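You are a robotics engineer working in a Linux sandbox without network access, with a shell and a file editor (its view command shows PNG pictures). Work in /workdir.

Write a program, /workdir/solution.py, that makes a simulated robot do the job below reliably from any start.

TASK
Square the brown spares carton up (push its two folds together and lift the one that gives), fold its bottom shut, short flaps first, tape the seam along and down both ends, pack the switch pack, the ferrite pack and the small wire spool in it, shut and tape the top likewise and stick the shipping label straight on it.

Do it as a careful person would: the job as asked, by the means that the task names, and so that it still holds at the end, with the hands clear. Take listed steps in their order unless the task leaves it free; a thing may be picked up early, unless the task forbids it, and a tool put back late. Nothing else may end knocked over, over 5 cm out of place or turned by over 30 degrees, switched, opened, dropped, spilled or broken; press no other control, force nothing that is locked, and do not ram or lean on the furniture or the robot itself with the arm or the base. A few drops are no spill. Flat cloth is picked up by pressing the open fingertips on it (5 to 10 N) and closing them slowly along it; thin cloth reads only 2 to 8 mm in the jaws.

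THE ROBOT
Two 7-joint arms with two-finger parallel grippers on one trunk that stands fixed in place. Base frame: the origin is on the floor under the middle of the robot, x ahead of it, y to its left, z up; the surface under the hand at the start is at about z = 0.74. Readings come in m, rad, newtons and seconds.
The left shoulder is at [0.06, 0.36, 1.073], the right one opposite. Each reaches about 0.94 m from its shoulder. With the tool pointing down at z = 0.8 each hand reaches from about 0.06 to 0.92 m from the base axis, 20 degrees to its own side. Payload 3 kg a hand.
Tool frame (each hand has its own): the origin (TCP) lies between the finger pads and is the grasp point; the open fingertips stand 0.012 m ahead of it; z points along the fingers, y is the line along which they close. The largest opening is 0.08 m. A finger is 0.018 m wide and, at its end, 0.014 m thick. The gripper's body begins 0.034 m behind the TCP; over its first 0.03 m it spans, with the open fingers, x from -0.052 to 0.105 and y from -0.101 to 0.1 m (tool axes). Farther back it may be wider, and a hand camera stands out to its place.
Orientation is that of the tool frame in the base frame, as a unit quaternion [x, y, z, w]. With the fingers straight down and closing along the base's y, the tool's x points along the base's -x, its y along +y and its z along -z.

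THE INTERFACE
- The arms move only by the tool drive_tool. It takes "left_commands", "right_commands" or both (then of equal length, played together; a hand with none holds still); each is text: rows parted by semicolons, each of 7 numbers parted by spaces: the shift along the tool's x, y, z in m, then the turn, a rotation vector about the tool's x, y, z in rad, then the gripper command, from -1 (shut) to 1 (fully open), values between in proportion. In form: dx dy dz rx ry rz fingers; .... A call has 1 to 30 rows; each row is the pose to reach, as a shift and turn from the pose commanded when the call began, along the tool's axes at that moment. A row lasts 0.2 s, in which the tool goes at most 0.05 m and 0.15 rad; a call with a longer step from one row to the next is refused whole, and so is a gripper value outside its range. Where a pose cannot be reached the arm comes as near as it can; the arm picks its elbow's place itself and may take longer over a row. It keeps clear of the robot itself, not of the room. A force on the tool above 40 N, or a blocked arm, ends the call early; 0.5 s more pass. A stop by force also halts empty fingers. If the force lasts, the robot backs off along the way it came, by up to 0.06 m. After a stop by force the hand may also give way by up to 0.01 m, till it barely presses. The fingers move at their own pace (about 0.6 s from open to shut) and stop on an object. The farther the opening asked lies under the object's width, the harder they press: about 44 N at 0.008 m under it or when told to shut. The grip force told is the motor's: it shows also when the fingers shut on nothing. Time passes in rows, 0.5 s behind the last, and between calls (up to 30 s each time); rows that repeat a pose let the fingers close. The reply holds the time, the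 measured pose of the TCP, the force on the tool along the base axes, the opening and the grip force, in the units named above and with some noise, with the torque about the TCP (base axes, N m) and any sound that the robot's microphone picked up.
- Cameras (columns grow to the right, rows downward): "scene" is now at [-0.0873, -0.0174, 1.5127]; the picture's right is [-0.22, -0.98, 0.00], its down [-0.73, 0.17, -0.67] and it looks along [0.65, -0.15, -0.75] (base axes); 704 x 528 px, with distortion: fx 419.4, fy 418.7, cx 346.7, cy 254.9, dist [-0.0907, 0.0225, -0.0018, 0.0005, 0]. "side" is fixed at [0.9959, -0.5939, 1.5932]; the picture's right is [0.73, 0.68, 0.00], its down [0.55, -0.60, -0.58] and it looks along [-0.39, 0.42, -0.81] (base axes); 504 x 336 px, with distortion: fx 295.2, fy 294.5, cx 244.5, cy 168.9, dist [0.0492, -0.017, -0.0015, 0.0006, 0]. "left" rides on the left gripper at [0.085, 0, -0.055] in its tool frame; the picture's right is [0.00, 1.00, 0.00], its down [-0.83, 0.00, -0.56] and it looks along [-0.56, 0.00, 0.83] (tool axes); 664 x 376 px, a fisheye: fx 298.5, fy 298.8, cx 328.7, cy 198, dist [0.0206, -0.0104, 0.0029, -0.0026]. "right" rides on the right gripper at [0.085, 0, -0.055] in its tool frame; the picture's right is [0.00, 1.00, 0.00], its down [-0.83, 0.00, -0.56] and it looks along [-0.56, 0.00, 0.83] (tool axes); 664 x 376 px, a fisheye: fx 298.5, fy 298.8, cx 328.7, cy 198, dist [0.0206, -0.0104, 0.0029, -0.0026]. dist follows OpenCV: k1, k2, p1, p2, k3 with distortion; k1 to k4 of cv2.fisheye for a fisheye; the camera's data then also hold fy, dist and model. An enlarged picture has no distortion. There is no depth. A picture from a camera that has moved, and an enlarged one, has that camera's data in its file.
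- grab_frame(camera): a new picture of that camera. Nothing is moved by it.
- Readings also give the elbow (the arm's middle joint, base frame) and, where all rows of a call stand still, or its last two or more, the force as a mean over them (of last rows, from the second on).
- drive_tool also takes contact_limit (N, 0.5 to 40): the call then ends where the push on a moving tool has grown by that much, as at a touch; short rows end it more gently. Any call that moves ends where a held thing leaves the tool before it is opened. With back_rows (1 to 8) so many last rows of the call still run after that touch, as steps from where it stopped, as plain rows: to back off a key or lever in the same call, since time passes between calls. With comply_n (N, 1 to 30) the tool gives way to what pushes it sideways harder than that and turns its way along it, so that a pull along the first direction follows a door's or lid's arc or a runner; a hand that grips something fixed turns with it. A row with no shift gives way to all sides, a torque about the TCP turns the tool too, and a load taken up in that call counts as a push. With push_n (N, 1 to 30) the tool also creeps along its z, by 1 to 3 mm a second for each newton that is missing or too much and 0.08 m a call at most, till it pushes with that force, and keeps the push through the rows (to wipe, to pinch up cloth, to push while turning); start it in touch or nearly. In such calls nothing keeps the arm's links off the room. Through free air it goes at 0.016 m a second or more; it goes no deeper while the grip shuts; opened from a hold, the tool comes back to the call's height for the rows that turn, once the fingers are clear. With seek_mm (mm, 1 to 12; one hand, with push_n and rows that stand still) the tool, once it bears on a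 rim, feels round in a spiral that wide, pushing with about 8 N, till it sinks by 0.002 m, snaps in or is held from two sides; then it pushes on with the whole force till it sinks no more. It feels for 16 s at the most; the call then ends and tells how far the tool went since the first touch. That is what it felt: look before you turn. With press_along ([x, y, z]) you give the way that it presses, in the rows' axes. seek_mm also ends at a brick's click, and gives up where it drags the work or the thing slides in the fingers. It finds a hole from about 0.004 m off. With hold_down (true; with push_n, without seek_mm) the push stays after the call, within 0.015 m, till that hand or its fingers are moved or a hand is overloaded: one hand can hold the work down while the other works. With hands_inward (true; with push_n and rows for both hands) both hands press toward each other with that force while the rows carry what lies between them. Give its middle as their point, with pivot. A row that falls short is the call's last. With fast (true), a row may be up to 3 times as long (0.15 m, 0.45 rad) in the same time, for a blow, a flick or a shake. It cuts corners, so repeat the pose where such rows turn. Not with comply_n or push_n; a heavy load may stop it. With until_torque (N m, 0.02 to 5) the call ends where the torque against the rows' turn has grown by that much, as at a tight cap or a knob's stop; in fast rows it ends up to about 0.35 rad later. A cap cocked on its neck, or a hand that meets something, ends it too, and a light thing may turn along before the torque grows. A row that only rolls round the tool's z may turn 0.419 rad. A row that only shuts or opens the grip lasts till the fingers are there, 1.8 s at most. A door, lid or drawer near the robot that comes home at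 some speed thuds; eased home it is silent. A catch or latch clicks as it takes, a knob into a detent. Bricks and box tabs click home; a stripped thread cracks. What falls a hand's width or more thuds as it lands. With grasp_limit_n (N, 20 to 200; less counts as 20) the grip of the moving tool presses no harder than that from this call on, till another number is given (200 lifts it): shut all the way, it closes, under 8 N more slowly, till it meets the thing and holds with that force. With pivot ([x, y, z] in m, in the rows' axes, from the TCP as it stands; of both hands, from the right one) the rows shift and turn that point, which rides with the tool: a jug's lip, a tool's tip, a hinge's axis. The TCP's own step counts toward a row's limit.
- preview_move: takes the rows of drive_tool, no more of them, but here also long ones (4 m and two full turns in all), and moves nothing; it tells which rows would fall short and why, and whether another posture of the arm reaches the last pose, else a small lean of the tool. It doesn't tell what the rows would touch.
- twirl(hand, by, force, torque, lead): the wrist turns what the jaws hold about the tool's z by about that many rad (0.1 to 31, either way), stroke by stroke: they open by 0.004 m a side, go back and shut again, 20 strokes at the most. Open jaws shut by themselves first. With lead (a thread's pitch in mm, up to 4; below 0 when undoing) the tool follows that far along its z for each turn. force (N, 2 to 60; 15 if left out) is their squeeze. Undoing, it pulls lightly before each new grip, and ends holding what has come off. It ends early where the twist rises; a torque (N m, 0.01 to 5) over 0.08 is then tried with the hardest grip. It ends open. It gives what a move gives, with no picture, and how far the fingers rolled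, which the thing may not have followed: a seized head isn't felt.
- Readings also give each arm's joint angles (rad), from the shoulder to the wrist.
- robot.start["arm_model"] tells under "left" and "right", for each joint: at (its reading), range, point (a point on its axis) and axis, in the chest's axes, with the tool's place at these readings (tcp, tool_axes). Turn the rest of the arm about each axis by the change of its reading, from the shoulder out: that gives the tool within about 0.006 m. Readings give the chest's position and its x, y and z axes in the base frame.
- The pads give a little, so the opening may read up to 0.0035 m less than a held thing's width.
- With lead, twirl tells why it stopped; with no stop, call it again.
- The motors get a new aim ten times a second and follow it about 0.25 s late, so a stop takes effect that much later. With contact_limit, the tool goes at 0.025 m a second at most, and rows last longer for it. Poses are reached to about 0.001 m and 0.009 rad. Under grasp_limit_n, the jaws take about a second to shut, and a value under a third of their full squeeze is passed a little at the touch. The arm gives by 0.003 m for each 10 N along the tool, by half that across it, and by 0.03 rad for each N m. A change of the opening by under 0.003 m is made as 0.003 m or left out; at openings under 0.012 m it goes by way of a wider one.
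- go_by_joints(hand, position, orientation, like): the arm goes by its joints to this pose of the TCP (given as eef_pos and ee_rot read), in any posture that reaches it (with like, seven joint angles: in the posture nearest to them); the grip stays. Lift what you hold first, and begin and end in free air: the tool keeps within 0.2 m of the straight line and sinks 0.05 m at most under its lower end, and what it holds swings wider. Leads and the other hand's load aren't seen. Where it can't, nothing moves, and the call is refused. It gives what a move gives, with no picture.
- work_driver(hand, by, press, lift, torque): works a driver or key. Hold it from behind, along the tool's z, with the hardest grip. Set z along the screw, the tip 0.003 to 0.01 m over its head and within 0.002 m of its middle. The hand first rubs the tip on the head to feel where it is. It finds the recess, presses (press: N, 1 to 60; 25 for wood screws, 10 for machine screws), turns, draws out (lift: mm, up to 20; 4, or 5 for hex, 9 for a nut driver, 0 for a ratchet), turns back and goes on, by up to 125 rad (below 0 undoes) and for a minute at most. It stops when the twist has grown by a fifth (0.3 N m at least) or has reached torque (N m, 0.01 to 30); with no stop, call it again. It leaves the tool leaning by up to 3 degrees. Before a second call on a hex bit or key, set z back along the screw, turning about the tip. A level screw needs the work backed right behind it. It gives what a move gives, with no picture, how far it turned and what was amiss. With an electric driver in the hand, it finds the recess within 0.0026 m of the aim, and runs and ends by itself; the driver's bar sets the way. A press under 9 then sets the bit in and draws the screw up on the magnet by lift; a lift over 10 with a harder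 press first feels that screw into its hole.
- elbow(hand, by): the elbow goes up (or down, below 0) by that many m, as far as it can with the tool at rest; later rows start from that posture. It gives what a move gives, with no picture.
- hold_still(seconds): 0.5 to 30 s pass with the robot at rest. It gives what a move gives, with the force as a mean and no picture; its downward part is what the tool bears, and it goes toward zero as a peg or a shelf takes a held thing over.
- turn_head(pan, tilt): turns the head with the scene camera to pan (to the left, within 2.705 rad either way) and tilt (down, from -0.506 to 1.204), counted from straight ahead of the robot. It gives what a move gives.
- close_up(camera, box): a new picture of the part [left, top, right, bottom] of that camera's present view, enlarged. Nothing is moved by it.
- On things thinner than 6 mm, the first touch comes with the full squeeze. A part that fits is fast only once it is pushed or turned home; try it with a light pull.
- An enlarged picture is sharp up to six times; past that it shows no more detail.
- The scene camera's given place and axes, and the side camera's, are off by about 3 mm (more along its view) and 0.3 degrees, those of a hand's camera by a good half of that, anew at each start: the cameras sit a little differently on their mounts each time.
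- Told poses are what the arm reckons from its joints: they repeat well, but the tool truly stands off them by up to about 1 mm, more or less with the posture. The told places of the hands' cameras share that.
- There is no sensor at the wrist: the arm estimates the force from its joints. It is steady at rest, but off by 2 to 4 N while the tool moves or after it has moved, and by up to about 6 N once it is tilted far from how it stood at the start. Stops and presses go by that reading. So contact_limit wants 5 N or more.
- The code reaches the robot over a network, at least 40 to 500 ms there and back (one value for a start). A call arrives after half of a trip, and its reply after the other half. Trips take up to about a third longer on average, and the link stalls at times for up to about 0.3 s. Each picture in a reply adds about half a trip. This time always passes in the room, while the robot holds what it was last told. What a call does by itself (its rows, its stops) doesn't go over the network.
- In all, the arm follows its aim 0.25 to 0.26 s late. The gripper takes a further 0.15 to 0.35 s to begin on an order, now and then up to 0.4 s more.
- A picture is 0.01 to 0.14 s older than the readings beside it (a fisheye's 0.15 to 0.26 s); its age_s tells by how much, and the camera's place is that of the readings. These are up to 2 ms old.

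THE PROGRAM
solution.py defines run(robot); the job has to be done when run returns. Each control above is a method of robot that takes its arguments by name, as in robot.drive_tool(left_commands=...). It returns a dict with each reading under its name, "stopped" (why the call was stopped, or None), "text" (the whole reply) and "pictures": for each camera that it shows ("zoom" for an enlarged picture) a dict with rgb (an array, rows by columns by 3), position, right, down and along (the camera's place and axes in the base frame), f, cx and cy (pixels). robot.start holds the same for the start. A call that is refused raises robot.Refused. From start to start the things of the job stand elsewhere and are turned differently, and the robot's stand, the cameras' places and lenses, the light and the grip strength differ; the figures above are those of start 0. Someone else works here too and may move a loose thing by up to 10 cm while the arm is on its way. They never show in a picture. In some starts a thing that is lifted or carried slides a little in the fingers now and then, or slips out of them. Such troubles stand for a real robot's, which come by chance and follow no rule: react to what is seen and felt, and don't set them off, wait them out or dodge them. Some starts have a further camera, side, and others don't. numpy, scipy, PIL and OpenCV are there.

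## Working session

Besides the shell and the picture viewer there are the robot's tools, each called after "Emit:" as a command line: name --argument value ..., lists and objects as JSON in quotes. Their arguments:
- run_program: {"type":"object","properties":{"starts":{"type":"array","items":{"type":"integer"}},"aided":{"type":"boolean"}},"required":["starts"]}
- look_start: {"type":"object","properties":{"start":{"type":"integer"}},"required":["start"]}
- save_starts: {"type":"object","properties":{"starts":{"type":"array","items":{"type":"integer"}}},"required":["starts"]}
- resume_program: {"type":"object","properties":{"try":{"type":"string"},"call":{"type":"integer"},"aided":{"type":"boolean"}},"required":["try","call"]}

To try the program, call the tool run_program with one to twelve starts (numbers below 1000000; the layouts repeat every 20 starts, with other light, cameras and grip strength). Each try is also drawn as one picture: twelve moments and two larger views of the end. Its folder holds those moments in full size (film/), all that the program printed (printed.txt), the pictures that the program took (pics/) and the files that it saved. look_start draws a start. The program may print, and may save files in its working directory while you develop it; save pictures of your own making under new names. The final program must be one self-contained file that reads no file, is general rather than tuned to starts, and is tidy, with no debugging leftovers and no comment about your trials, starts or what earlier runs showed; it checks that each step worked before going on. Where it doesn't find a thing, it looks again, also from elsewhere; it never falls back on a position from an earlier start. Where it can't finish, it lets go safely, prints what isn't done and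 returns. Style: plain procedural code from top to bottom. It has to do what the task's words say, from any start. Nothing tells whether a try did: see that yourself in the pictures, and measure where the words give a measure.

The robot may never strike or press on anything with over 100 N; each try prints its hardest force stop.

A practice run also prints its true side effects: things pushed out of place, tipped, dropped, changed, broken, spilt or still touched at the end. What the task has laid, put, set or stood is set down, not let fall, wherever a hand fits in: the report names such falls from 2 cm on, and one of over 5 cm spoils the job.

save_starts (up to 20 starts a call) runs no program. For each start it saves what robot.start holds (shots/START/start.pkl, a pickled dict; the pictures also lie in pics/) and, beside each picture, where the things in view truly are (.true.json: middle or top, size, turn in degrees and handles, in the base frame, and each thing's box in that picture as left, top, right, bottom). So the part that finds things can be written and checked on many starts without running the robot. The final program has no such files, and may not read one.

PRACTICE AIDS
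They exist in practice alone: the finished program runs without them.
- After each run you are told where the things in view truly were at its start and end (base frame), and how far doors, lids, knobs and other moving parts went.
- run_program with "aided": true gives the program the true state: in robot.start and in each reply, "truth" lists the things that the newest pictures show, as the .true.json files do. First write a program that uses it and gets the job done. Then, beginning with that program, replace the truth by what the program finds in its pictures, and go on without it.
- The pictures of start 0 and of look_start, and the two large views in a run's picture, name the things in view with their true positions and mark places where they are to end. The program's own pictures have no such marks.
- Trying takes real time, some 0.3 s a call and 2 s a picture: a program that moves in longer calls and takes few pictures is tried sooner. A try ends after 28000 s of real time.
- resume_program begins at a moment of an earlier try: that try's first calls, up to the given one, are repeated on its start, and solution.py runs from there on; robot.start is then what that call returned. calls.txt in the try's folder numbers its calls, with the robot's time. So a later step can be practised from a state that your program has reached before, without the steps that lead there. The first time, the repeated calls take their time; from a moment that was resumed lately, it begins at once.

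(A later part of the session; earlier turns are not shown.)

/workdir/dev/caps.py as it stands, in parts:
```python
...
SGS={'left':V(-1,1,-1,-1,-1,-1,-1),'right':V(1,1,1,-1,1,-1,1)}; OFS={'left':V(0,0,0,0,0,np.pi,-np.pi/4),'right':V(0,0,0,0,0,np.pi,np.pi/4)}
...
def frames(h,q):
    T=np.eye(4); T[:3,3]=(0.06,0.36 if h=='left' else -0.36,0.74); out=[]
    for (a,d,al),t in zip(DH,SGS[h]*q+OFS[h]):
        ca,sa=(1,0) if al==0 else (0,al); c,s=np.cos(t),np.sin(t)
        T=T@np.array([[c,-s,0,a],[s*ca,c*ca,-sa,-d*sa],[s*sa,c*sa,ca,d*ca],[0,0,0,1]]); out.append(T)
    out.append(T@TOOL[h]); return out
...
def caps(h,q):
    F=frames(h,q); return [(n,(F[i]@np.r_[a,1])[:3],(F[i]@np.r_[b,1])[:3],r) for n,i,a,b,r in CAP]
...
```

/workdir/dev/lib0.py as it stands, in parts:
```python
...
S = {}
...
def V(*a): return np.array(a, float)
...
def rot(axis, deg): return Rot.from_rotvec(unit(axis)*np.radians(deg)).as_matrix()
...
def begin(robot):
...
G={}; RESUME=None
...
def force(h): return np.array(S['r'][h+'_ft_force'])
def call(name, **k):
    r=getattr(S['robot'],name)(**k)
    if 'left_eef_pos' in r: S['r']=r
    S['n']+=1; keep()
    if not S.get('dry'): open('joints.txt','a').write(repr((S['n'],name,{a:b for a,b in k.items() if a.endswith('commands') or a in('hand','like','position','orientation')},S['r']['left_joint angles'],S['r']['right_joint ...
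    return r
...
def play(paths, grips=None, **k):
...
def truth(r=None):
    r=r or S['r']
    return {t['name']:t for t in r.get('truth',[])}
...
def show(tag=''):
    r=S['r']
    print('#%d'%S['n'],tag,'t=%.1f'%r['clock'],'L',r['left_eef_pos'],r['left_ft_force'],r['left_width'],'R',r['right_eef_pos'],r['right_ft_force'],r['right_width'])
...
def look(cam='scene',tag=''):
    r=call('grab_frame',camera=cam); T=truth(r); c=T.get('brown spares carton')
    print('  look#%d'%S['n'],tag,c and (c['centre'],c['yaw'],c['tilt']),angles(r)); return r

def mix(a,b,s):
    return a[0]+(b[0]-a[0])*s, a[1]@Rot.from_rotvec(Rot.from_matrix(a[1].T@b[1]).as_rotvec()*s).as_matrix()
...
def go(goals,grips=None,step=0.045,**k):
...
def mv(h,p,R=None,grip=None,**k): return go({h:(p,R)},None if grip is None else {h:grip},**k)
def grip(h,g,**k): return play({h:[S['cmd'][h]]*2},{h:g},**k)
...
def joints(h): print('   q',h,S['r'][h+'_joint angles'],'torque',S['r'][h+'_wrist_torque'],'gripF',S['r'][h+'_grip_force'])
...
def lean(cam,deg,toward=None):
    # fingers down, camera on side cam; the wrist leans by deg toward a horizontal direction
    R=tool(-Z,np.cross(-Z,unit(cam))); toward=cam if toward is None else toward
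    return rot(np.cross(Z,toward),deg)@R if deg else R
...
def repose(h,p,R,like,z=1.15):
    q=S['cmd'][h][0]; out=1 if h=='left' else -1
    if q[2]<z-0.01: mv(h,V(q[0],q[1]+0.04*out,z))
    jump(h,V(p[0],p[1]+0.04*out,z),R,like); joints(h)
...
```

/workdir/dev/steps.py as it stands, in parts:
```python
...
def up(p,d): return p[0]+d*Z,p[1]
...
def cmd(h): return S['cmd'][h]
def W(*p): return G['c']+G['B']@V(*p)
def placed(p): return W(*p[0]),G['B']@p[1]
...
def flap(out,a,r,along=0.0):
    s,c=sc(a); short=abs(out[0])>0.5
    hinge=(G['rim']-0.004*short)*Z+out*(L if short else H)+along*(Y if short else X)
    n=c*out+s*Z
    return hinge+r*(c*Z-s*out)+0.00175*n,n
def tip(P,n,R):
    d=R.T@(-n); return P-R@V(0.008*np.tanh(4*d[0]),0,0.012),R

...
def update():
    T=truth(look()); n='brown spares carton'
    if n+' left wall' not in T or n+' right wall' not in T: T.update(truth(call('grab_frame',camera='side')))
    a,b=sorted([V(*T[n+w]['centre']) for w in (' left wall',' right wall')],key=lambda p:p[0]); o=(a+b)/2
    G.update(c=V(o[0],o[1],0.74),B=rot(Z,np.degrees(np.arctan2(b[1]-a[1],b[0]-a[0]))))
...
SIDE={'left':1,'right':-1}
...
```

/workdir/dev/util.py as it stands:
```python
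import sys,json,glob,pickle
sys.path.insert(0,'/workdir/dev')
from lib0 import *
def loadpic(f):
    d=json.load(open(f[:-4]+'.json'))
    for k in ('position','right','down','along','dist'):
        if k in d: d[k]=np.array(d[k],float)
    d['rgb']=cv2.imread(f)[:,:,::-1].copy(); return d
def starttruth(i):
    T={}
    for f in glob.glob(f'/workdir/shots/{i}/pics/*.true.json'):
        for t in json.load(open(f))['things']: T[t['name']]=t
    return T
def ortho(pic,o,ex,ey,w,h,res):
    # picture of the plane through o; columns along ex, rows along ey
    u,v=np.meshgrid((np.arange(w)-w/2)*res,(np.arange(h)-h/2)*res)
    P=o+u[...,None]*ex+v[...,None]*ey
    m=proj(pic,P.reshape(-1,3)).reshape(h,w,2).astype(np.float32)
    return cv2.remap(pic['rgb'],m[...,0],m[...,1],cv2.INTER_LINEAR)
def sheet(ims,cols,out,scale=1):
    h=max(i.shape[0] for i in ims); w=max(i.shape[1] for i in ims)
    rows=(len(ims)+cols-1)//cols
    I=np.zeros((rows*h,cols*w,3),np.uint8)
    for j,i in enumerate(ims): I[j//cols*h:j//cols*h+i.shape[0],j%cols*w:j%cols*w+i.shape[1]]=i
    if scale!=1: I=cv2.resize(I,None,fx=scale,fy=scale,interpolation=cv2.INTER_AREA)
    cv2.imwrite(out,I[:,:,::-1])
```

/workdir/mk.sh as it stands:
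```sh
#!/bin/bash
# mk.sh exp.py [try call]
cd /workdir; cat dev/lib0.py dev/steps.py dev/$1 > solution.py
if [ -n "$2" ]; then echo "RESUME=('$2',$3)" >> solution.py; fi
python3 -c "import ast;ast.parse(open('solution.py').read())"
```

View /workdir/pics/a.png

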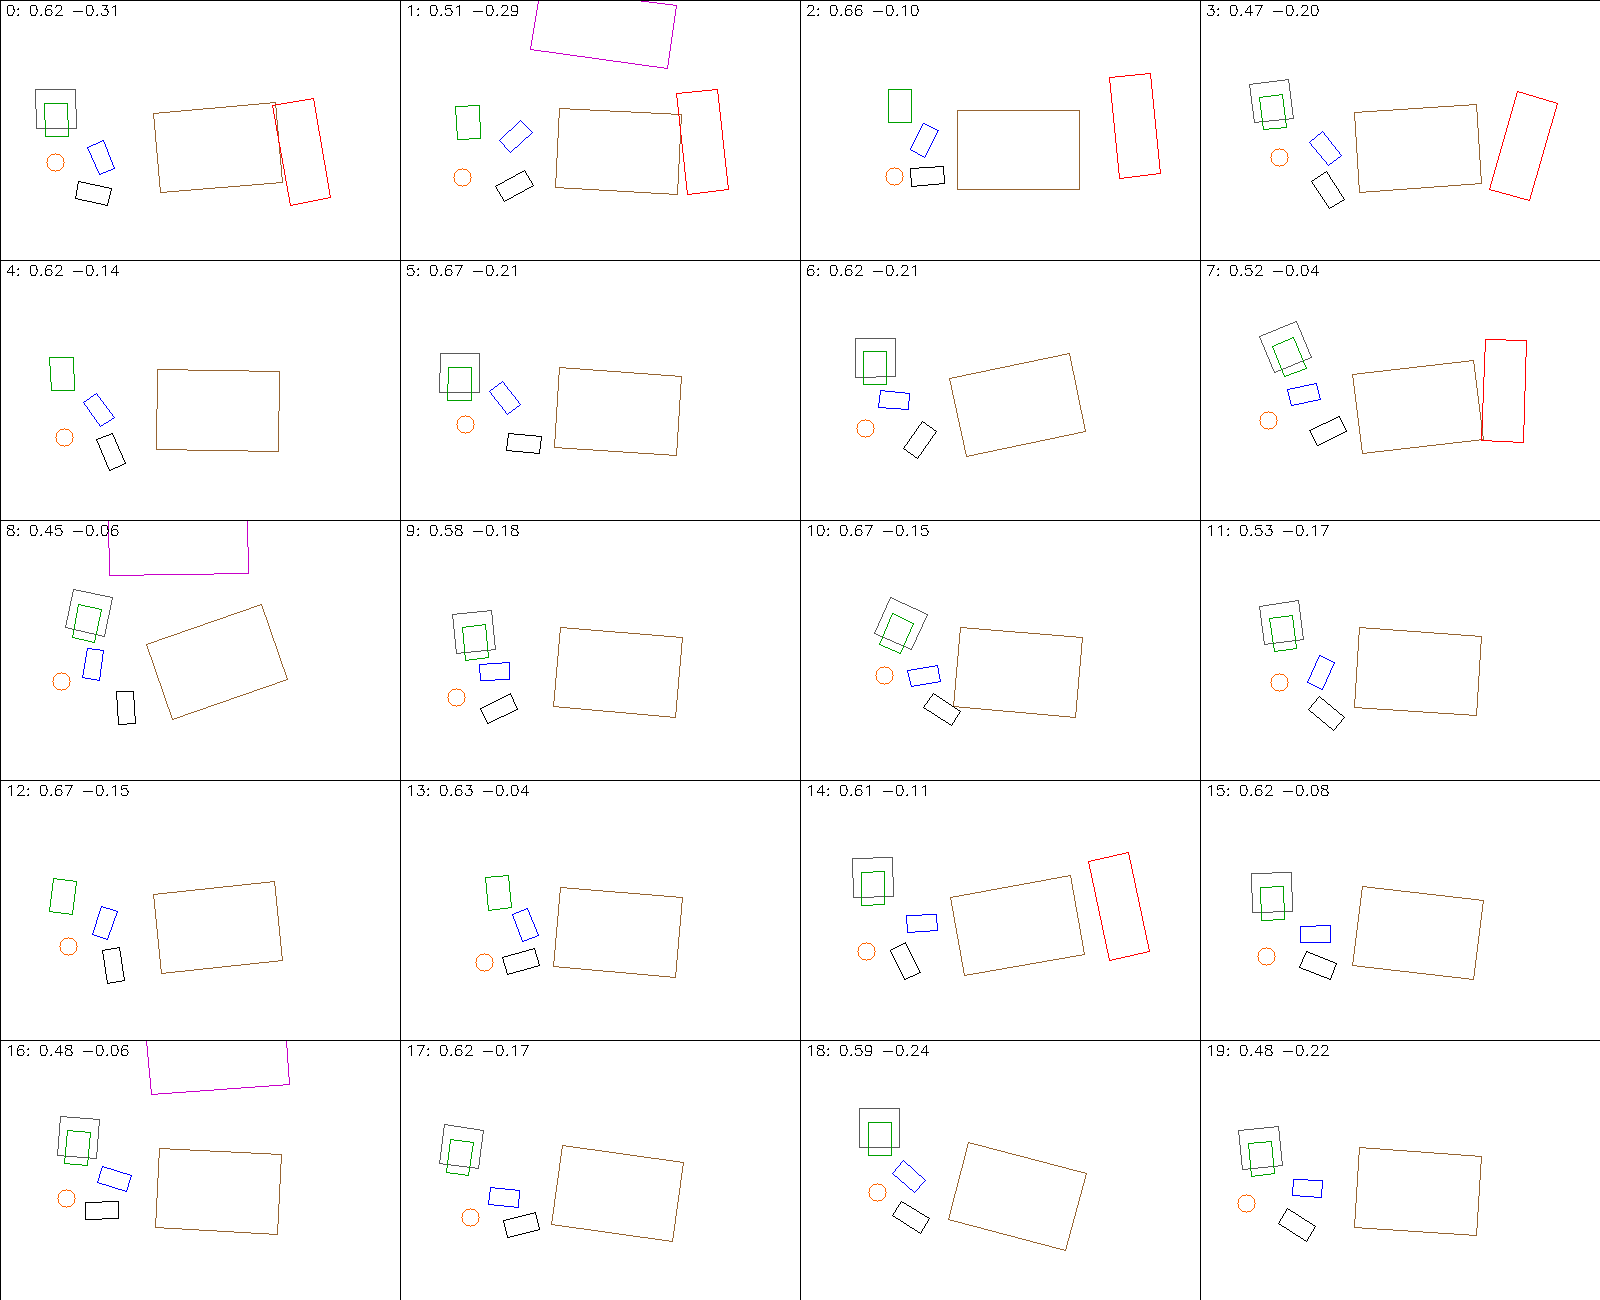

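```bash
cd /workdir/dev; cat >> steps.py <<'E'

def spread(to=105):
    def at(h,a):
        out=SIDE[h]*Y; P,n=flap(out,-a,0.056); return placed(tip(P-0.0035*n,-n,lean(out,np.interp(a,[0,90],[22,10]))))
    go({h:up(at(h,-15),0.08) for h in HANDS},{h:-1 for h in HANDS}); joints('left'); joints('right')
    go({h:at(h,-15) for h in HANDS},step=0.02)
    play({h:[at(h,a) for a in list(range(-10,to+1,5))+[to]] for h in HANDS}); show('spread'); look()
    go({h:[at(h,to-25),at(h,to-50),up(at(h,to-50),0.12)] for h in HANDS},step=0.02); look()
def yaw_of(R): return np.degrees(np.arctan2(R[1,0],R[0,0]))
def wrap(a,m=360): return (a+m/2)%m-m/2
def turn_to(h,p,cam,**k):
    # fingers down, camera toward the bearing cam; turns the way that keeps the wrist's roll in range
    p0,R0=cmd(h); q7=S['r'][h+'_joint angles'][6]; d=wrap(cam-yaw_of(R0))
    d=min((d,d-360,d+360),key=lambda d:abs(q7-np.radians(d)+0.78))
    n=int(abs(d)//60)+1; R1=lean(rot(Z,yaw_of(R0))@X,0)
    return go({h:[(p0+(p-p0)*i/n,rot(Z,d*i/n)@mix((p0,R0),(p0,R1),i/n)[1]) for i in range(1,n+1)]},**k)
def pack_one(h,t,u,depth,z):
    c=V(*t['centre']); top=c[2]+t['size'][2]/2; P=V(c[0],c[1],top-depth+0.012)
    cam=180+wrap(t['yaw'],180) if t['size'][0]>0.06 else 180
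    turn_to(h,V(c[0],c[1],0.99),cam,grips={h:0.9}); joints(h)
    mv(h,P+0.04*Z); mv(h,P,step=0.015); grip(h,-1,grasp_limit_n=20); show('gripped')
    mv(h,P+0.02*Z,step=0.01); mv(h,V(c[0],c[1],0.99)); show('lifted')
    turn_to(h,W(u,0,0.25),yaw_of(G['B'])+(180 if u>0 else 0)); joints(h); call('grab_frame',camera=h)
    mv(h,W(u,0,0.09),step=0.03)
    for k in np.arange(0.08,z-0.001,-0.004):
        mv(h,W(u,0,k),step=0.006); show(k)
        if force(h)[2]>22: break
    look(); print(truth(call('grab_frame',camera=h)).get(t['name']))
    grip(h,0.7); mv(h,W(u,0,0.25)); print(truth(call('grab_frame',camera=h)).get(t['name'])); look()
E
cat > e37.py <<'E'
def run(robot):
    begin(robot); T=truth(look()); update()
    spread()
    mv('right',cmd('right')[0]+V(-0.1,-0.25,0.05))
    pack_one('left',T['switch pack'],0.053,0.009,0.056)
    pack_one('left',T['ferrite pack'],-0.056,0.009,0.056)
    pack_one('left',T['small wire spool'],0.053,0.014,0.072)
E
cd ..; ./mk.sh e37.py 054_start16 216
```

```text
(no output)
```

Emit:
resume_program --try "054_start16" --call 216 --aided true

```text
start 16: the program crashed; ended at 319 s after 5 calls; force stops 0; side effects: none; picture: runs/055_start16/film.png
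truly, at the start (base frame, m): brown spares carton middle [0.479, -0.062, 0.742], turned -93.0 degrees; switch pack middle [0.417, 0.214, 0.757], turned -89.0 degrees; brown spares carton inside top [0.44, -0.06, 0.818], turned -93.0 degrees; ferrite pack middle [0.513, 0.177, 0.756], turned -108.0 degrees; small wire spool middle [0.454, 0.323, 0.756], turned 88.0 degrees; shipping label middle [0.605, 0.289, 0.815], turned -95.0 degrees; label feeder middle [0.638, 0.286, 0.777], turned -95.0 degrees; carton leaflet middle [0.88, -0.137, 0.873], turned -86.0 degrees; brown spares carton front top flap middle [0.563, -0.066, 0.742], turned to 0.0 degrees (shut 90.0, open 0.0); brown spares carton left top flap middle [0.561, -0.031, 0.748], turned to 0.0 degrees (shut 90.0, open 0.0); brown spares carton back top flap middle [0.555, -0.216, 0.751], turned to 0.0 degrees (shut 90.0, open 0.0); brown spares carton left wall middle [0.481, -0.027, 0.748], turned to 2.0 degrees (shut 90.0, open 0.0); brown spares carton back wall middle [0.472, -0.211, 0.751], turned to 178.0 degrees (shut 90.0, open 0.0); brown spares carton left bottom flap middle [0.401, -0.022, 0.748], turned to 0.0 degrees (shut 90.0, open 0.0); brown spares carton front bottom flap middle [0.396, -0.057, 0.742], turned to 0.0 degrees (shut 90.0, open 0.0); brown spares carton back bottom flap middle [0.388, -0.207, 0.751], turned to 0.0 degrees (shut 90.0, open 0.0)
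truly, at the end (base frame, m): brown spares carton middle [0.64, -0.185, 0.787], turned -180.0 degrees; switch pack middle [0.417, 0.214, 0.757], turned -89.0 degrees; ferrite pack middle [0.513, 0.177, 0.756], turned -108.0 degrees; small wire spool middle [0.454, 0.323, 0.756], turned 88.0 degrees; shipping label middle [0.605, 0.289, 0.815], turned -95.0 degrees; brown spares carton front top flap middle [0.64, -0.184, 0.871], turned to 0.8 degrees (shut 90.0, open 0.0); brown spares carton back top flap middle [0.632, -0.032, 0.871], turned to 1.1 degrees (shut 90.0, open 0.0); brown spares carton left top flap middle [0.749, -0.107, 0.867], turned to -1.3 degrees (shut 90.0, open 0.0); brown spares carton right top flap middle [0.525, -0.109, 0.867], turned to 0.7 degrees (shut 90.0, open 0.0); brown spares carton back wall middle [0.632, -0.031, 0.787], turned to 92.5 degrees (shut 90.0, open 0.0); brown spares carton left wall middle [0.748, -0.107, 0.787], turned to 87.5 degrees (shut 90.0, open 0.0); brown spares carton front bottom flap middle [0.639, -0.147, 0.742], turned to 90.1 degrees (shut 90.0, open 0.0); brown spares carton right wall middle [0.524, -0.109, 0.787], turned to 87.5 degrees (shut 90.0, open 0.0); brown spares carton back bottom flap middle [0.633, -0.07, 0.742], turned to 90.1 degrees (shut 90.0, open 0.0); brown spares carton left bottom flap middle [0.71, -0.109, 0.746], turned to 89.8 degrees (shut 90.0, open 0.0); brown spares carton right bottom flap middle [0.562, -0.107, 0.746], turned to 89.8 degrees (shut 90.0, open 0.0)
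truly, parts that move: brown spares carton front top flap turns from 90 (shut) to 0 (open) degrees: 0 at the start, 0 to 0.8 on the way, 0.8 at the end; brown spares carton left top flap turns from 90 (shut) to 0 (open) degrees: 0 at the start, -1.3 to 0 on the way, -1.3 at the end; brown spares carton back top flap turns from 90 (shut) to 0 (open) degrees: 0 at the start, 0 to 1.1 on the way, 1.1 at the end; brown spares carton left wall turns from 90 (shut) to 0 (open) degrees: 2 at the start, 2 to 87.5 on the way, 87.5 at the end; brown spares carton back wall turns from 90 (shut) to 0 (open) degrees: 178 at the start, 92.5 to 178 on the way, 92.5 at the end; brown spares carton left bottom flap turns from 90 (shut) to 0 (open) degrees: 0 at the start, 0 to 89.9 on the way, 89.8 at the end; brown spares carton front bottom flap turns from 90 (shut) to 0 (open) degrees: 0 at the start, 0 to 90.2 on the way, 90.1 at the end; brown spares carton back bottom flap turns from 90 (shut) to 0 (open) degrees: 0 at the start, 0 to 90.2 on the way, 90.1 at the end
  look#217  ([0.64, -0.185, 0.787], -180.0, 90) bb=90 bt=1 bw=92 fb=90 ft=1 lb=90 lt=-1 lw=88 rt=1 rw=88
  look#218  ([0.64, -0.185, 0.787], -180.0, 90) bb=90 bt=1 bw=92 fb=90 ft=1 lb=90 lt=-1 lw=88 rt=1 rw=88
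   >> ['left hand out of reach, approached as far as the arm can: row 18 (row 18: joint 5, 6 at its end (1 is at the shoulder); short by 0.005 m and 0.157 rad)']
   q left [0.11, 0.775, 0.648, 1.286, 2.831, -0.572, 1.506] torque [-0.26, 0.21, -0.18] gripF 20.6
   q right [-0.63, 0.665, 0.93, 1.719, 0.031, 1.236, -0.724] torque [-0.15, 0.03, 0.02] gripF 20.3
   >> ['left hand out of reach, approached as far as the arm can: row 1 (row 1: joint 5, 6 at its end (1 is at the shoulder); short by 0.005 m and 0.052 rad)']
Traceback (most recent call last):
  File "solution.py", line 384, in run
    spread()
    ~~~~~~^^
  File "solution.py", line 359, in spread
    play({h:[at(h,a) for a in list(range(-10,to+1,5))+[to]] for h in HANDS}); show('spread'); look()
    ~~~~^^^^^^^^^^^^^^^^^^^^^^^^^^^^^^^^^^^^^^^^^^^^^^^^^^^^^^^^^^^^^^^^^^^^
  File "solution.py", line 51, in play
    r=call('drive_tool',**args,**k)
  File "solution.py", line 30, in call
    r=getattr(S['robot'],name)(**k)
Refused: row 1 steps farther than a row can; nothing moved
```

```bash
cd /workdir/dev; cat > fitik.py <<'E'
from util import *
import caps,ast
D=[]
for f in sorted(glob.glob('/workdir/runs/*/joints.txt')):
    prev=None
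    for l in open(f):
        n,name,k,ql,qr=ast.literal_eval(l); q={'left':np.array(ql),'right':np.array(qr)}
        if prev and name=='drive_tool':
            for h in q:
                if h+'_commands' in k: D.append((f[14:17],n,h,prev[h],q[h],np.array([[float(v) for v in r.split()] for r in k[h+'_commands'].split(';')])))
        prev=q
print(len(D))
def jac(h,q):
    F=caps.frames(h,q); P=F[7][:3,3]; ax=np.array([f[:3,2] for f in F[:7]])*caps.SGS[h][:,None]; pts=np.array([f[:3,3] for f in F[:7]])
    return F[7],np.r_[np.cross(ax,P-pts).T,ax.T]
def follow(h,q,rows):
    T,_=jac(h,q); p0,R0=T[:3,3],T[:3,:3]; q=q.copy()
    for r in rows:
        p,R=p0+R0@r[:3],R0@Rot.from_rotvec(r[3:6]).as_matrix()
        for i in range(3):
            T,J=jac(h,q); q+=np.linalg.pinv(J)@np.r_[p-T[:3,3],cv2.Rodrigues(R@T[:3,:3].T)[0].ravel()]
    return q
out=[]
for run,n,h,q0,q1,rows in D:
    q=follow(h,q0,rows); T,J=jac(h,q1); nv=np.linalg.svd(J)[2][-1]; nv*=np.sign(nv[2]); d=q1-q
    if np.linalg.norm(d-nv*(nv@d))>0.08: continue
    out.append((run,n,h,len(rows),np.abs(q1-q0).max(),nv@d,q1,nv))
pickle.dump(out,open('/tmp/fit.pkl','wb'))
for o in out[::6]: print(*o[:4],'%.2f %.3f'%o[4:6],o[6].round(2),o[7].round(2))
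E
python3 fitik.py | head -90
```

```text
273
035 59 left 4 0.51 0.007 [-1.4   0.24  2.02  2.64  1.08  0.4  -1.96] [-0.55 -0.31  0.55 -0.06  0.4   0.27 -0.25]
037 49 right 5 0.33 -0.074 [-0.74 -0.08  1.06  1.9   0.2   1.35 -2.09] [-0.72 -0.1   0.67 -0.    0.11  0.02 -0.09]
037 58 left 4 0.02 -0.002 [-0.58  0.89  1.17  2.4  -1.13  0.04 -0.17] [-0.13  0.31  0.11 -0.12 -0.72  0.27  0.52]
038 47 right 5 0.33 -0.074 [-0.74 -0.08  1.07  1.9   0.2   1.35 -2.09] [-0.72 -0.1   0.67 -0.    0.11  0.02 -0.09]
038 56 left 4 0.02 0.000 [ 0.38  0.2   0.46  2.35  1.57  0.42 -2.19] [-0.68  0.07  0.71  0.   -0.08 -0.13  0.  ]
038 64 right 5 0.28 0.009 [-1.49  1.27  1.73  2.48 -0.86  0.93 -0.73] [ 0.12  0.6   0.01 -0.07 -0.56  0.42  0.36]
039 72 right 2 0.00 -0.002 [-1.42  0.86  1.02  2.35 -1.3   0.74  0.38] [-0.39  0.49  0.39 -0.04 -0.43  0.49  0.16]
040 65 right 5 0.28 0.011 [-1.48  1.27  1.73  2.48 -0.86  0.93 -0.73] [ 0.12  0.6   0.01 -0.07 -0.56  0.42  0.36]
040 72 right 7 0.54 -0.028 [-1.9   0.71  1.7   2.41 -0.86  1.06  0.15] [-0.15 -0.62  0.03  0.07  0.53 -0.43 -0.35]
041 82 right 3 0.01 0.000 [-0.83  1.11  1.21  1.78  0.79  0.88  1.46] [-0.21  0.46  0.39  0.06 -0.63 -0.31  0.31]
042 68 right 6 0.59 0.025 [-1.62  0.75  1.29  2.42 -1.1   0.83  0.27] [-0.22  0.58  0.26 -0.06 -0.5   0.48  0.26]
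042 74 right 6 0.20 0.007 [-1.08  1.    1.53  2.03  0.81  0.76  1.17] [-0.04  0.53  0.23  0.07 -0.65 -0.34  0.36]
042 87 left 4 0.01 -0.001 [ 0.45  0.3   0.49  2.22  1.54  0.32 -2.11] [-0.66  0.1   0.71  0.   -0.14 -0.19  0.01]
043 70 right 9 0.03 -0.006 [-1.4   0.88  0.99  2.35 -1.34  0.73  0.4 ] [-0.41  0.49  0.4  -0.04 -0.42  0.5   0.14]
043 82 right 6 0.31 0.013 [-0.93  1.    1.42  1.86  0.8   0.81  1.36] [-0.11  0.5   0.32  0.07 -0.64 -0.32  0.33]
044 96 right 3 0.01 -0.001 [-0.63  1.2   1.08  1.54  0.77  0.94  1.81] [-0.24  0.4   0.46  0.06 -0.64 -0.28  0.28]
045 117 right 4 0.16 0.029 [-1.06  0.99  1.49  2.06  0.86  0.74  1.28] [-0.07  0.53  0.24  0.07 -0.63 -0.36  0.35]
045 126 left 8 0.16 -0.001 [ 0.36  0.15  0.45  2.4   1.58  0.45 -2.21] [-0.69  0.05  0.71 -0.   -0.06 -0.1  -0.  ]
047 147 right 3 0.01 -0.000 [-1.84  0.78  2.06  3.03  1.58  0.82 -0.64] [-0.39 -0.52  0.44  0.    0.22  0.57  0.  ]
047 156 right 4 0.09 0.016 [-1.74  0.66  1.97  2.83  1.51  0.9  -0.09] [-0.39 -0.57  0.36 -0.01  0.27  0.57 -0.04]
048 149 right 4 0.05 -0.007 [-1.88  0.4   2.08  2.88  1.63  1.15 -0.63] [-0.56 -0.39  0.58  0.01  0.16  0.42  0.02]
049 167 right 3 0.01 -0.002 [-1.78  0.2   1.97  2.83  1.69  1.32 -0.68] [-0.63 -0.29  0.65  0.01  0.12  0.29  0.03]
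049 181 right 5 0.09 -0.013 [-1.76  0.21  1.94  2.65  1.62  1.29  0.  ] [-0.63 -0.34  0.6   0.    0.15  0.33  0.02]
050 197 right 2 0.02 0.000 [-2.43 -0.71  2.33  2.36  1.12  0.55 -1.25] [-0.48  0.35  0.46  0.06 -0.48 -0.38  0.25]
050 202 left 5 0.04 -0.036 [ 0.22  0.66  0.26  1.83  1.35  0.71 -2.27] [-0.57  0.09  0.67  0.02 -0.35 -0.31  0.08]
051 206 left 3 0.00 -0.000 [ 0.22  0.65  0.26  1.84  1.35  0.71 -2.26] [-0.57  0.09  0.67  0.02 -0.34 -0.3   0.08]
052 205 left 5 0.02 0.002 [ 0.22  0.67  0.26  1.83  1.35  0.71 -2.27] [-0.57  0.09  0.67  0.02 -0.35 -0.31  0.08]
052 210 left 5 0.05 0.002 [ 0.2   0.61  0.26  1.87  1.34  0.74 -2.26] [-0.58  0.08  0.68  0.02 -0.32 -0.29  0.08]
052 214 left 7 0.04 0.002 [ 0.19  0.61  0.27  1.87  1.34  0.73 -2.26] [-0.58  0.09  0.68  0.02 -0.32 -0.29  0.08]
052 217 left 4 0.02 -0.001 [-0.04  0.84  0.42  1.8   1.66  1.18 -2.66] [-0.54  0.18  0.64 -0.01 -0.35 -0.37 -0.03]
052 221 left 5 0.02 0.001 [-0.04  0.86  0.41  1.79  1.65  1.18 -2.66] [-0.53  0.18  0.64 -0.01 -0.36 -0.38 -0.03]
052 225 left 4 0.14 0.002 [ 0.01  0.76  0.36  1.84  1.61  1.06 -2.58] [-0.56  0.14  0.66 -0.   -0.32 -0.35 -0.01]
052 229 left 7 0.02 0.000 [ 0.01  0.76  0.36  1.84  1.61  1.06 -2.58] [-0.56  0.15  0.66 -0.   -0.32 -0.35 -0.01]
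052 232 left 6 0.02 0.003 [ 0.22  0.6   0.26  1.86  1.32  0.73 -2.21] [-0.58  0.08  0.68  0.02 -0.33 -0.28  0.08]
053 208 left 7 0.02 0.002 [ 0.04  0.71  0.35  1.86  1.56  0.97 -2.52] [-0.57  0.14  0.67  0.   -0.31 -0.34  0.  ]
053 212 left 7 0.02 0.003 [ 0.07  0.69  0.34  1.86  1.53  0.92 -2.48] [-0.57  0.13  0.67  0.   -0.31 -0.33  0.01]
053 216 left 7 0.02 0.000 [ 0.1   0.66  0.33  1.87  1.49  0.86 -2.43] [-0.58  0.12  0.68  0.01 -0.31 -0.32  0.03]
053 220 left 7 0.03 0.002 [ 0.12  0.64  0.31  1.87  1.44  0.81 -2.37] [-0.58  0.11  0.68  0.01 -0.31 -0.31  0.04]
053 224 left 7 0.03 0.002 [ 0.15  0.62  0.3   1.87  1.38  0.76 -2.31] [-0.58  0.1   0.68  0.02 -0.32 -0.3   0.06]
053 228 left 7 0.03 0.004 [ 0.28  0.57  0.22  1.88  1.14  0.64 -2.04] [-0.58  0.06  0.66  0.04 -0.37 -0.25  0.14]
053 232 left 7 0.03 0.003 [ 0.18  0.76  0.29  1.81  1.38  0.69 -2.37] [-0.55  0.11  0.65  0.02 -0.38 -0.33  0.07]
054 203 left 5 0.02 0.002 [ 0.13  0.61  0.27  1.98  1.7   1.07 -2.6 ] [-0.61  0.1   0.68 -0.01 -0.24 -0.31 -0.04]
054 208 left 8 0.26 0.011 [ 0.04  0.78  0.3   1.82  1.7   1.25 -1.06] [-0.56  0.13  0.66 -0.01 -0.32 -0.35 -0.04]
054 213 left 5 0.04 0.000 [0.12 0.93 0.26 1.61 1.57 1.07 0.62] [-0.51  0.11  0.65  0.   -0.41 -0.36  0.  ]
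```

```bash
cd /workdir/dev; cat > fitik2.py <<'E'
exec(open('fitik.py').read().split('out=[]')[0])
from scipy.optimize import least_squares
big=[d for d in D if np.abs(d[4]-d[3]).max()>0.15]
use=[]
for d in big:
    run,n,h,q0,q1,rows=d; T,_=jac(h,q0); p=T[:3,3]+T[:3,:3]@rows[-1,:3]; T1,J=jac(h,q1); R=T[:3,:3]@Rot.from_rotvec(rows[-1,3:6]).as_matrix()
    if np.linalg.norm(p-T1[:3,3])<0.008 and Rot.from_matrix(R.T@T1[:3,:3]).magnitude()<0.04:
        nv=np.linalg.svd(J)[2][-1]; nv*=np.sign(nv[2]); q=follow(h,q0,rows); use.append(d)
        print(run,n,h,len(rows),'mv %.2f drift %.3f'%(np.abs(q1-q0).max(),nv@(q1-q)),q1.round(2),'elbow z %.2f->%.2f (min-norm %.2f)'%tuple(caps.frames(h,x)[3][2,3] for x in(q0,q1,q)))
E
python3 fitik2.py | awk 'NR%1==0' | cut -c1-170 | head -100
```

```text
273
035 59 left 4 mv 0.51 drift 0.007 [-1.4   0.24  2.02  2.64  1.08  0.4  -1.96] elbow z 1.38->1.39 (min-norm 1.39)
036 46 left 6 mv 0.82 drift 0.068 [ 0.16 -0.52  0.74  2.72  0.98  0.31 -0.72] elbow z 1.37->1.38 (min-norm 1.38)
036 50 right 6 mv 0.35 drift 0.005 [-1.21  0.22  1.58  2.57 -1.03  0.4  -0.3 ] elbow z 1.37->1.38 (min-norm 1.38)
037 46 left 8 mv 1.03 drift 0.032 [ 0.13 -0.8   0.53  2.69  0.78  0.67 -0.66] elbow z 1.37->1.34 (min-norm 1.35)
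037 48 left 5 mv 0.35 drift 0.002 [-1.36  1.18  1.71  2.68 -0.89  0.54 -0.52] elbow z 1.19->1.20 (min-norm 1.21)
037 49 right 5 mv 0.33 drift -0.074 [-0.74 -0.08  1.06  1.9   0.2   1.35 -2.09] elbow z 1.37->1.39 (min-norm 1.39)
037 52 right 6 mv 0.41 drift -0.024 [-1.33  0.7   1.82  2.52 -1.25  0.89 -0.24] elbow z 1.31->1.33 (min-norm 1.33)
037 53 right 6 mv 0.23 drift -0.002 [-1.18  0.64  1.59  2.53 -1.39  0.75 -0.13] elbow z 1.33->1.33 (min-norm 1.33)
037 56 left 6 mv 0.30 drift -0.018 [-1.13  1.05  1.41  2.64 -1.07  0.28 -0.45] elbow z 1.21->1.22 (min-norm 1.22)
037 57 left 29 mv 0.54 drift -0.003 [-0.59  0.89  1.19  2.4  -1.12  0.06 -0.17] elbow z 1.22->1.25 (min-norm 1.25)
037 60 right 4 mv 0.36 drift -0.040 [-1.36  0.7   1.85  2.52 -1.22  0.9  -0.26] elbow z 1.32->1.33 (min-norm 1.33)
037 61 right 10 mv 0.67 drift 0.007 [-1.65  1.32  1.57  2.52 -0.94  0.93 -0.92] elbow z 1.33->1.15 (min-norm 1.15)
037 62 right 29 mv 0.36 drift -0.015 [-1.29  1.22  1.46  2.48 -1.05  0.69 -0.65] elbow z 1.15->1.17 (min-norm 1.17)
038 46 left 8 mv 1.70 drift 0.122 [ 0.2  -0.35  0.28  2.63  1.2   0.84 -1.94] elbow z 1.37->1.40 (min-norm 1.40)
038 47 right 5 mv 0.33 drift -0.074 [-0.74 -0.08  1.07  1.9   0.2   1.35 -2.09] elbow z 1.37->1.39 (min-norm 1.39)
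038 50 right 6 mv 0.40 drift -0.021 [-1.33  0.72  1.82  2.52 -1.26  0.89 -0.24] elbow z 1.31->1.32 (min-norm 1.33)
038 51 right 6 mv 0.23 drift -0.003 [-1.18  0.65  1.59  2.53 -1.4   0.76 -0.13] elbow z 1.32->1.32 (min-norm 1.32)
038 54 left 6 mv 0.27 drift -0.008 [ 0.26 -0.08  0.34  2.6   1.44  0.65 -2.2 ] elbow z 1.40->1.39 (min-norm 1.39)
038 55 left 29 mv 0.26 drift -0.003 [ 0.39  0.18  0.46  2.35  1.55  0.43 -2.17] elbow z 1.39->1.37 (min-norm 1.37)
038 58 right 4 mv 0.36 drift -0.017 [-1.36  0.7   1.85  2.52 -1.22  0.88 -0.25] elbow z 1.32->1.33 (min-norm 1.33)
038 59 right 10 mv 0.67 drift 0.009 [-1.65  1.32  1.57  2.52 -0.94  0.93 -0.92] elbow z 1.33->1.15 (min-norm 1.15)
038 60 right 29 mv 0.36 drift -0.003 [-1.29  1.23  1.46  2.48 -1.06  0.69 -0.65] elbow z 1.15->1.17 (min-norm 1.17)
038 64 right 5 mv 0.28 drift 0.009 [-1.49  1.27  1.73  2.48 -0.86  0.93 -0.73] elbow z 1.17->1.18 (min-norm 1.18)
038 66 right 14 mv 1.13 drift -0.007 [-2.2   0.81  2.04  2.58 -0.79  1.15  0.39] elbow z 1.18->1.32 (min-norm 1.32)
039 69 right 13 mv 0.85 drift -0.005 [-1.98  0.77  1.87  2.34 -0.79  1.21  0.12] elbow z 1.18->1.32 (min-norm 1.32)
039 70 right 6 mv 0.59 drift 0.022 [-1.62  0.75  1.28  2.42 -1.09  0.83  0.26] elbow z 1.32->1.29 (min-norm 1.29)
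039 71 right 6 mv 0.26 drift -0.000 [-1.42  0.86  1.02  2.35 -1.3   0.74  0.38] elbow z 1.29->1.25 (min-norm 1.25)
039 73 right 4 mv 0.16 drift 0.010 [-1.53  0.78  1.18  2.4  -1.16  0.79  0.3 ] elbow z 1.25->1.28 (min-norm 1.28)
039 74 right 7 mv 0.53 drift -0.028 [-1.91  0.72  1.71  2.4  -0.85  1.05  0.14] elbow z 1.28->1.32 (min-norm 1.32)
039 75 right 18 mv 1.59 drift 0.014 [-1.28  0.97  1.5   2.02  0.74  0.98  1.2 ] elbow z 1.32->1.25 (min-norm 1.25)
039 76 right 6 mv 0.20 drift 0.004 [-1.09  0.99  1.52  2.02  0.82  0.79  1.16] elbow z 1.25->1.24 (min-norm 1.24)
040 65 right 5 mv 0.28 drift 0.011 [-1.48  1.27  1.73  2.48 -0.86  0.93 -0.73] elbow z 1.17->1.18 (min-norm 1.18)
040 67 right 13 mv 0.86 drift -0.003 [-1.98  0.76  1.87  2.35 -0.8   1.2   0.13] elbow z 1.18->1.32 (min-norm 1.32)
040 68 right 6 mv 0.60 drift 0.027 [-1.61  0.75  1.27  2.42 -1.11  0.82  0.28] elbow z 1.32->1.29 (min-norm 1.29)
040 69 right 6 mv 0.26 drift 0.001 [-1.42  0.87  1.01  2.36 -1.32  0.74  0.39] elbow z 1.29->1.24 (min-norm 1.24)
040 72 right 7 mv 0.54 drift -0.028 [-1.9   0.71  1.7   2.41 -0.86  1.06  0.15] elbow z 1.27->1.32 (min-norm 1.32)
040 73 right 18 mv 1.58 drift 0.026 [-1.27  0.99  1.5   2.03  0.72  0.96  1.21] elbow z 1.32->1.24 (min-norm 1.25)
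040 74 right 6 mv 0.20 drift -0.025 [-1.07  0.99  1.51  2.02  0.82  0.77  1.16] elbow z 1.24->1.24 (min-norm 1.24)
041 77 right 5 mv 0.43 drift 0.020 [-0.84  1.03  1.28  1.73  0.79  0.9   1.58] elbow z 1.24->1.22 (min-norm 1.22)
041 93 right 23 mv 0.36 drift -0.001 [-1.16  0.99  1.52  2.17  0.88  0.74  1.18] elbow z 1.21->1.24 (min-norm 1.24)
042 68 right 6 mv 0.59 drift 0.025 [-1.62  0.75  1.29  2.42 -1.1   0.83  0.27] elbow z 1.32->1.29 (min-norm 1.29)
042 69 right 6 mv 0.26 drift 0.004 [-1.43  0.86  1.03  2.36 -1.31  0.74  0.38] elbow z 1.29->1.25 (min-norm 1.25)
042 72 right 7 mv 0.54 drift -0.022 [-1.9   0.71  1.71  2.4  -0.85  1.07  0.14] elbow z 1.27->1.32 (min-norm 1.32)
042 73 right 18 mv 1.58 drift 0.027 [-1.26  0.98  1.5   2.02  0.73  0.95  1.21] elbow z 1.32->1.24 (min-norm 1.25)
042 74 right 6 mv 0.20 drift 0.007 [-1.08  1.    1.53  2.03  0.81  0.76  1.17] elbow z 1.24->1.24 (min-norm 1.24)
043 68 right 6 mv 0.59 drift 0.034 [-1.64  0.75  1.3   2.44 -1.1   0.84  0.27] elbow z 1.32->1.29 (min-norm 1.29)
043 69 right 6 mv 0.28 drift -0.010 [-1.43  0.86  1.02  2.36 -1.31  0.74  0.38] elbow z 1.29->1.25 (min-norm 1.25)
043 78 right 8 mv 0.62 drift -0.035 [-1.9   0.7   1.68  2.42 -0.86  1.02  0.14] elbow z 1.26->1.32 (min-norm 1.32)
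043 80 right 18 mv 1.60 drift 0.019 [-1.24  0.98  1.51  2.01  0.75  0.94  1.21] elbow z 1.32->1.25 (min-norm 1.25)
043 82 right 6 mv 0.31 drift 0.013 [-0.93  1.    1.42  1.86  0.8   0.81  1.36] elbow z 1.25->1.23 (min-norm 1.24)
044 89 right 7 mv 0.54 drift -0.018 [-0.61  1.13  1.1   1.46  0.78  0.98  1.91] elbow z 1.24->1.17 (min-norm 1.17)
044 106 right 28 mv 0.45 drift 0.011 [-0.98  1.    1.4   2.    0.87  0.77  1.37] elbow z 1.17->1.23 (min-norm 1.23)
045 117 right 4 mv 0.16 drift 0.029 [-1.06  0.99  1.49  2.06  0.86  0.74  1.28] elbow z 1.25->1.24 (min-norm 1.25)
045 126 left 8 mv 0.16 drift -0.001 [ 0.36  0.15  0.45  2.4   1.58  0.45 -2.21] elbow z 1.36->1.37 (min-norm 1.37)
045 128 right 19 mv 0.44 drift -0.009 [-1.37  1.06  1.75  2.5   0.96  0.55  0.99] elbow z 1.24->1.24 (min-norm 1.24)
045 132 right 27 mv 0.77 drift 1.092 [-2.14  0.9   2.48  3.03  1.57  0.84  0.23] elbow z 1.24->1.32 (min-norm 1.15)
047 144 right 7 mv 0.19 drift -0.094 [-1.85  0.78  2.06  3.04  1.58  0.82 -0.65] elbow z 1.33->1.32 (min-norm 1.33)
047 152 right 6 mv 0.29 drift -0.010 [-1.74  0.69  1.92  2.96  1.56  0.88 -0.54] elbow z 1.34->1.34 (min-norm 1.34)
047 153 right 5 mv 0.16 drift 0.014 [-1.74  0.68  1.94  2.91  1.54  0.89 -0.38] elbow z 1.34->1.34 (min-norm 1.34)
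048 145 right 20 mv 0.75 drift -0.002 [-1.93  0.5   2.15  2.89  1.61  1.07 -0.57] elbow z 1.39->1.37 (min-norm 1.37)
049 173 right 6 mv 0.15 drift -0.016 [-1.79  0.28  1.99  2.77  1.64  1.25 -0.39] elbow z 1.39->1.39 (min-norm 1.39)
049 188 right 8 mv 0.24 drift -0.008 [-2.07  0.57  2.12  2.83  1.37  1.1   0.1 ] elbow z 1.38->1.36 (min-norm 1.36)
050 193 left 6 mv 0.40 drift 0.011 [ 0.19  0.06  0.22  2.21  1.05  0.82 -1.88] elbow z 1.32->1.38 (min-norm 1.38)
050 195 right 26 mv 1.25 drift -0.090 [-2.47 -0.6   2.36  2.41  0.96  0.49 -1.15] elbow z 1.36->1.30 (min-norm 1.30)
050 196 right 6 mv 0.16 drift -0.198 [-2.42 -0.71  2.33  2.37  1.13  0.54 -1.25] elbow z 1.30->1.28 (min-norm 1.29)
050 198 right 6 mv 0.64 drift -0.055 [-1.91 -0.45  1.7   2.46  0.66  0.76 -0.96] elbow z 1.28->1.35 (min-norm 1.36)
050 200 left 14 mv 0.32 drift 0.007 [ 0.14  0.38  0.24  1.96  1.23  0.85 -2.1 ] elbow z 1.38->1.34 (min-norm 1.34)
050 200 right 14 mv 1.40 drift -0.037 [-2.45 -0.47  2.29  1.99  1.3   1.47 -2.35] elbow z 1.35->1.33 (min-norm 1.33)
050 201 left 7 mv 0.27 drift 0.010 [ 0.19  0.65  0.28  1.86  1.34  0.71 -2.28] elbow z 1.34->1.28 (min-norm 1.28)
050 201 right 7 mv 0.30 drift -0.211 [-2.38 -0.76  2.3   1.97  1.57  1.49 -2.51] elbow z 1.33->1.26 (min-norm 1.28)
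050 204 left 11 mv 0.90 drift 0.019 [ 0.04  0.7   0.32  1.76  1.47  1.25 -1.38] elbow z 1.27->1.26 (min-norm 1.26)
050 204 right 11 mv 1.04 drift -0.261 [-2.53 -0.87  2.28  1.8   1.73  2.1  -1.45] elbow z 1.26->1.23 (min-norm 1.25)
050 206 left 10 mv 0.83 drift 0.012 [-0.    0.59  0.42  1.97  1.86  1.   -0.55] elbow z 1.26->1.29 (min-norm 1.30)
050 206 right 10 mv 1.03 drift -0.117 [-2.39 -0.71  2.25  2.11  1.92  1.85 -0.41] elbow z 1.23->1.28 (min-norm 1.29)
051 214 left 6 mv 0.29 drift 0.007 [ 0.15  0.67  0.26  1.77  1.3   0.98 -1.92] elbow z 1.29->1.27 (min-norm 1.27)
051 214 right 6 mv 0.31 drift -0.029 [-2.46 -0.79  2.31  1.85  1.52  1.74 -2.13] elbow z 1.28->1.25 (min-norm 1.25)
052 215 left 8 mv 0.46 drift 0.004 [-0.05  0.85  0.4   1.81  1.64  1.19 -2.67] elbow z 1.29->1.23 (min-norm 1.23)
052 215 right 8 mv 0.64 drift -0.383 [-2.55 -1.03  2.32  1.87  1.96  2.14 -2.57] elbow z 1.27->1.19 (min-norm 1.21)
052 230 left 7 mv 0.34 drift 0.004 [ 0.2   0.61  0.26  1.87  1.33  0.74 -2.24] elbow z 1.25->1.29 (min-norm 1.29)
052 230 right 7 mv 0.30 drift 0.022 [-2.16 -0.96  1.99  1.99  1.74  1.73 -2.46] elbow z 1.20->1.23 (min-norm 1.22)
053 205 left 5 mv 0.25 drift 0.002 [ 0.04  0.71  0.35  1.86  1.56  0.97 -2.52] elbow z 1.28->1.26 (min-norm 1.26)
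053 205 right 5 mv 0.34 drift -0.177 [-2.49 -0.86  2.31  1.93  1.75  1.84 -2.56] elbow z 1.26->1.24 (min-norm 1.25)
053 225 left 4 mv 0.26 drift 0.004 [ 0.28  0.57  0.21  1.88  1.14  0.64 -2.04] elbow z 1.28->1.29 (min-norm 1.29)
053 225 right 4 mv 0.16 drift -0.009 [-2.14 -0.81  2.06  2.    1.55  1.47 -2.41] elbow z 1.26->1.26 (min-norm 1.26)
053 229 left 6 mv 0.33 drift -0.039 [ 0.18  0.76  0.28  1.81  1.38  0.7  -2.37] elbow z 1.29->1.25 (min-norm 1.25)
053 229 right 6 mv 0.20 drift 0.016 [-2.34 -0.94  2.25  1.93  1.7   1.57 -2.55] elbow z 1.26->1.22 (min-norm 1.22)
054 201 left 16 mv 0.57 drift 0.004 [ 0.07  0.35  0.24  2.11  1.62  1.15 -2.44] elbow z 1.38->1.34 (min-norm 1.34)
054 201 right 16 mv 1.36 drift -0.089 [-1.31  0.91  1.3   2.18  0.62  0.94 -2.11] elbow z 1.35->1.25 (min-norm 1.24)
054 202 left 7 mv 0.26 drift 0.007 [ 0.12  0.6   0.26  2.    1.69  1.09 -2.6 ] elbow z 1.34->1.29 (min-norm 1.29)
054 202 right 7 mv 0.18 drift 0.012 [-1.13  1.08  1.13  2.16  0.58  0.79 -2.23] elbow z 1.25->1.19 (min-norm 1.19)
054 205 left 14 mv 1.68 drift -0.011 [ 0.08  0.89  0.27  1.58  1.66  1.24 -0.92] elbow z 1.29->1.21 (min-norm 1.21)
054 205 right 14 mv 1.51 drift 0.004 [-0.77  1.11  0.9   1.69  0.85  1.13 -0.73] elbow z 1.19->1.17 (min-norm 1.17)
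054 208 left 8 mv 0.26 drift 0.011 [ 0.04  0.78  0.3   1.82  1.7   1.25 -1.06] elbow z 1.20->1.24 (min-norm 1.24)
054 208 right 8 mv 0.25 drift -0.005 [-0.89  1.04  0.91  1.92  0.89  1.09 -0.84] elbow z 1.16->1.19 (min-norm 1.19)
054 211 left 14 mv 1.68 drift -0.008 [0.11 0.9  0.27 1.64 1.57 1.06 0.63] elbow z 1.24->1.21 (min-norm 1.21)
054 211 right 14 mv 1.56 drift -0.020 [-0.59  0.96  0.65  1.76  0.98  1.07  0.71] elbow z 1.19->1.20 (min-norm 1.20)
054 215 left 11 mv 0.37 drift 0.022 [0.   0.56 0.26 1.83 1.5  1.15 0.78] elbow z 1.20->1.30 (min-norm 1.30)
054 215 right 11 mv 0.31 drift 0.010 [-0.74  0.69  0.7   1.83  0.98  1.26  0.87] elbow z 1.19->1.28 (min-norm 1.28)
```

```bash
cd /workdir/dev
python3 - <<'E'
s=open('steps.py').read()
s=s.replace("abs(q7-np.radians(d)+0.78)","abs(q7+SIDE[h]*np.radians(d)+0.78)")
s=s.replace("""    go({h:up(at(h,-15),0.08) for h in HANDS},{h:-1 for h in HANDS}); joints('left'); joints('right')
    go({h:at(h,-15)""","""    repose('left',*at('left',-15),[0.3,0.2,0.1,2.1,0.5,0.7,-1.1]); repose('right',*at('right',-15),[-0.2,0.3,0.4,2.1,0,0.9,-1.2])
    go({h:up(at(h,-15),0.08) for h in HANDS},{h:-1 for h in HANDS}); joints('left'); joints('right')
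    go({h:at(h,-15)""")
open('steps.py','w').write(s)
E
cd ..; ./mk.sh e37.py 054_start16 216
```

```text
(no output)
```

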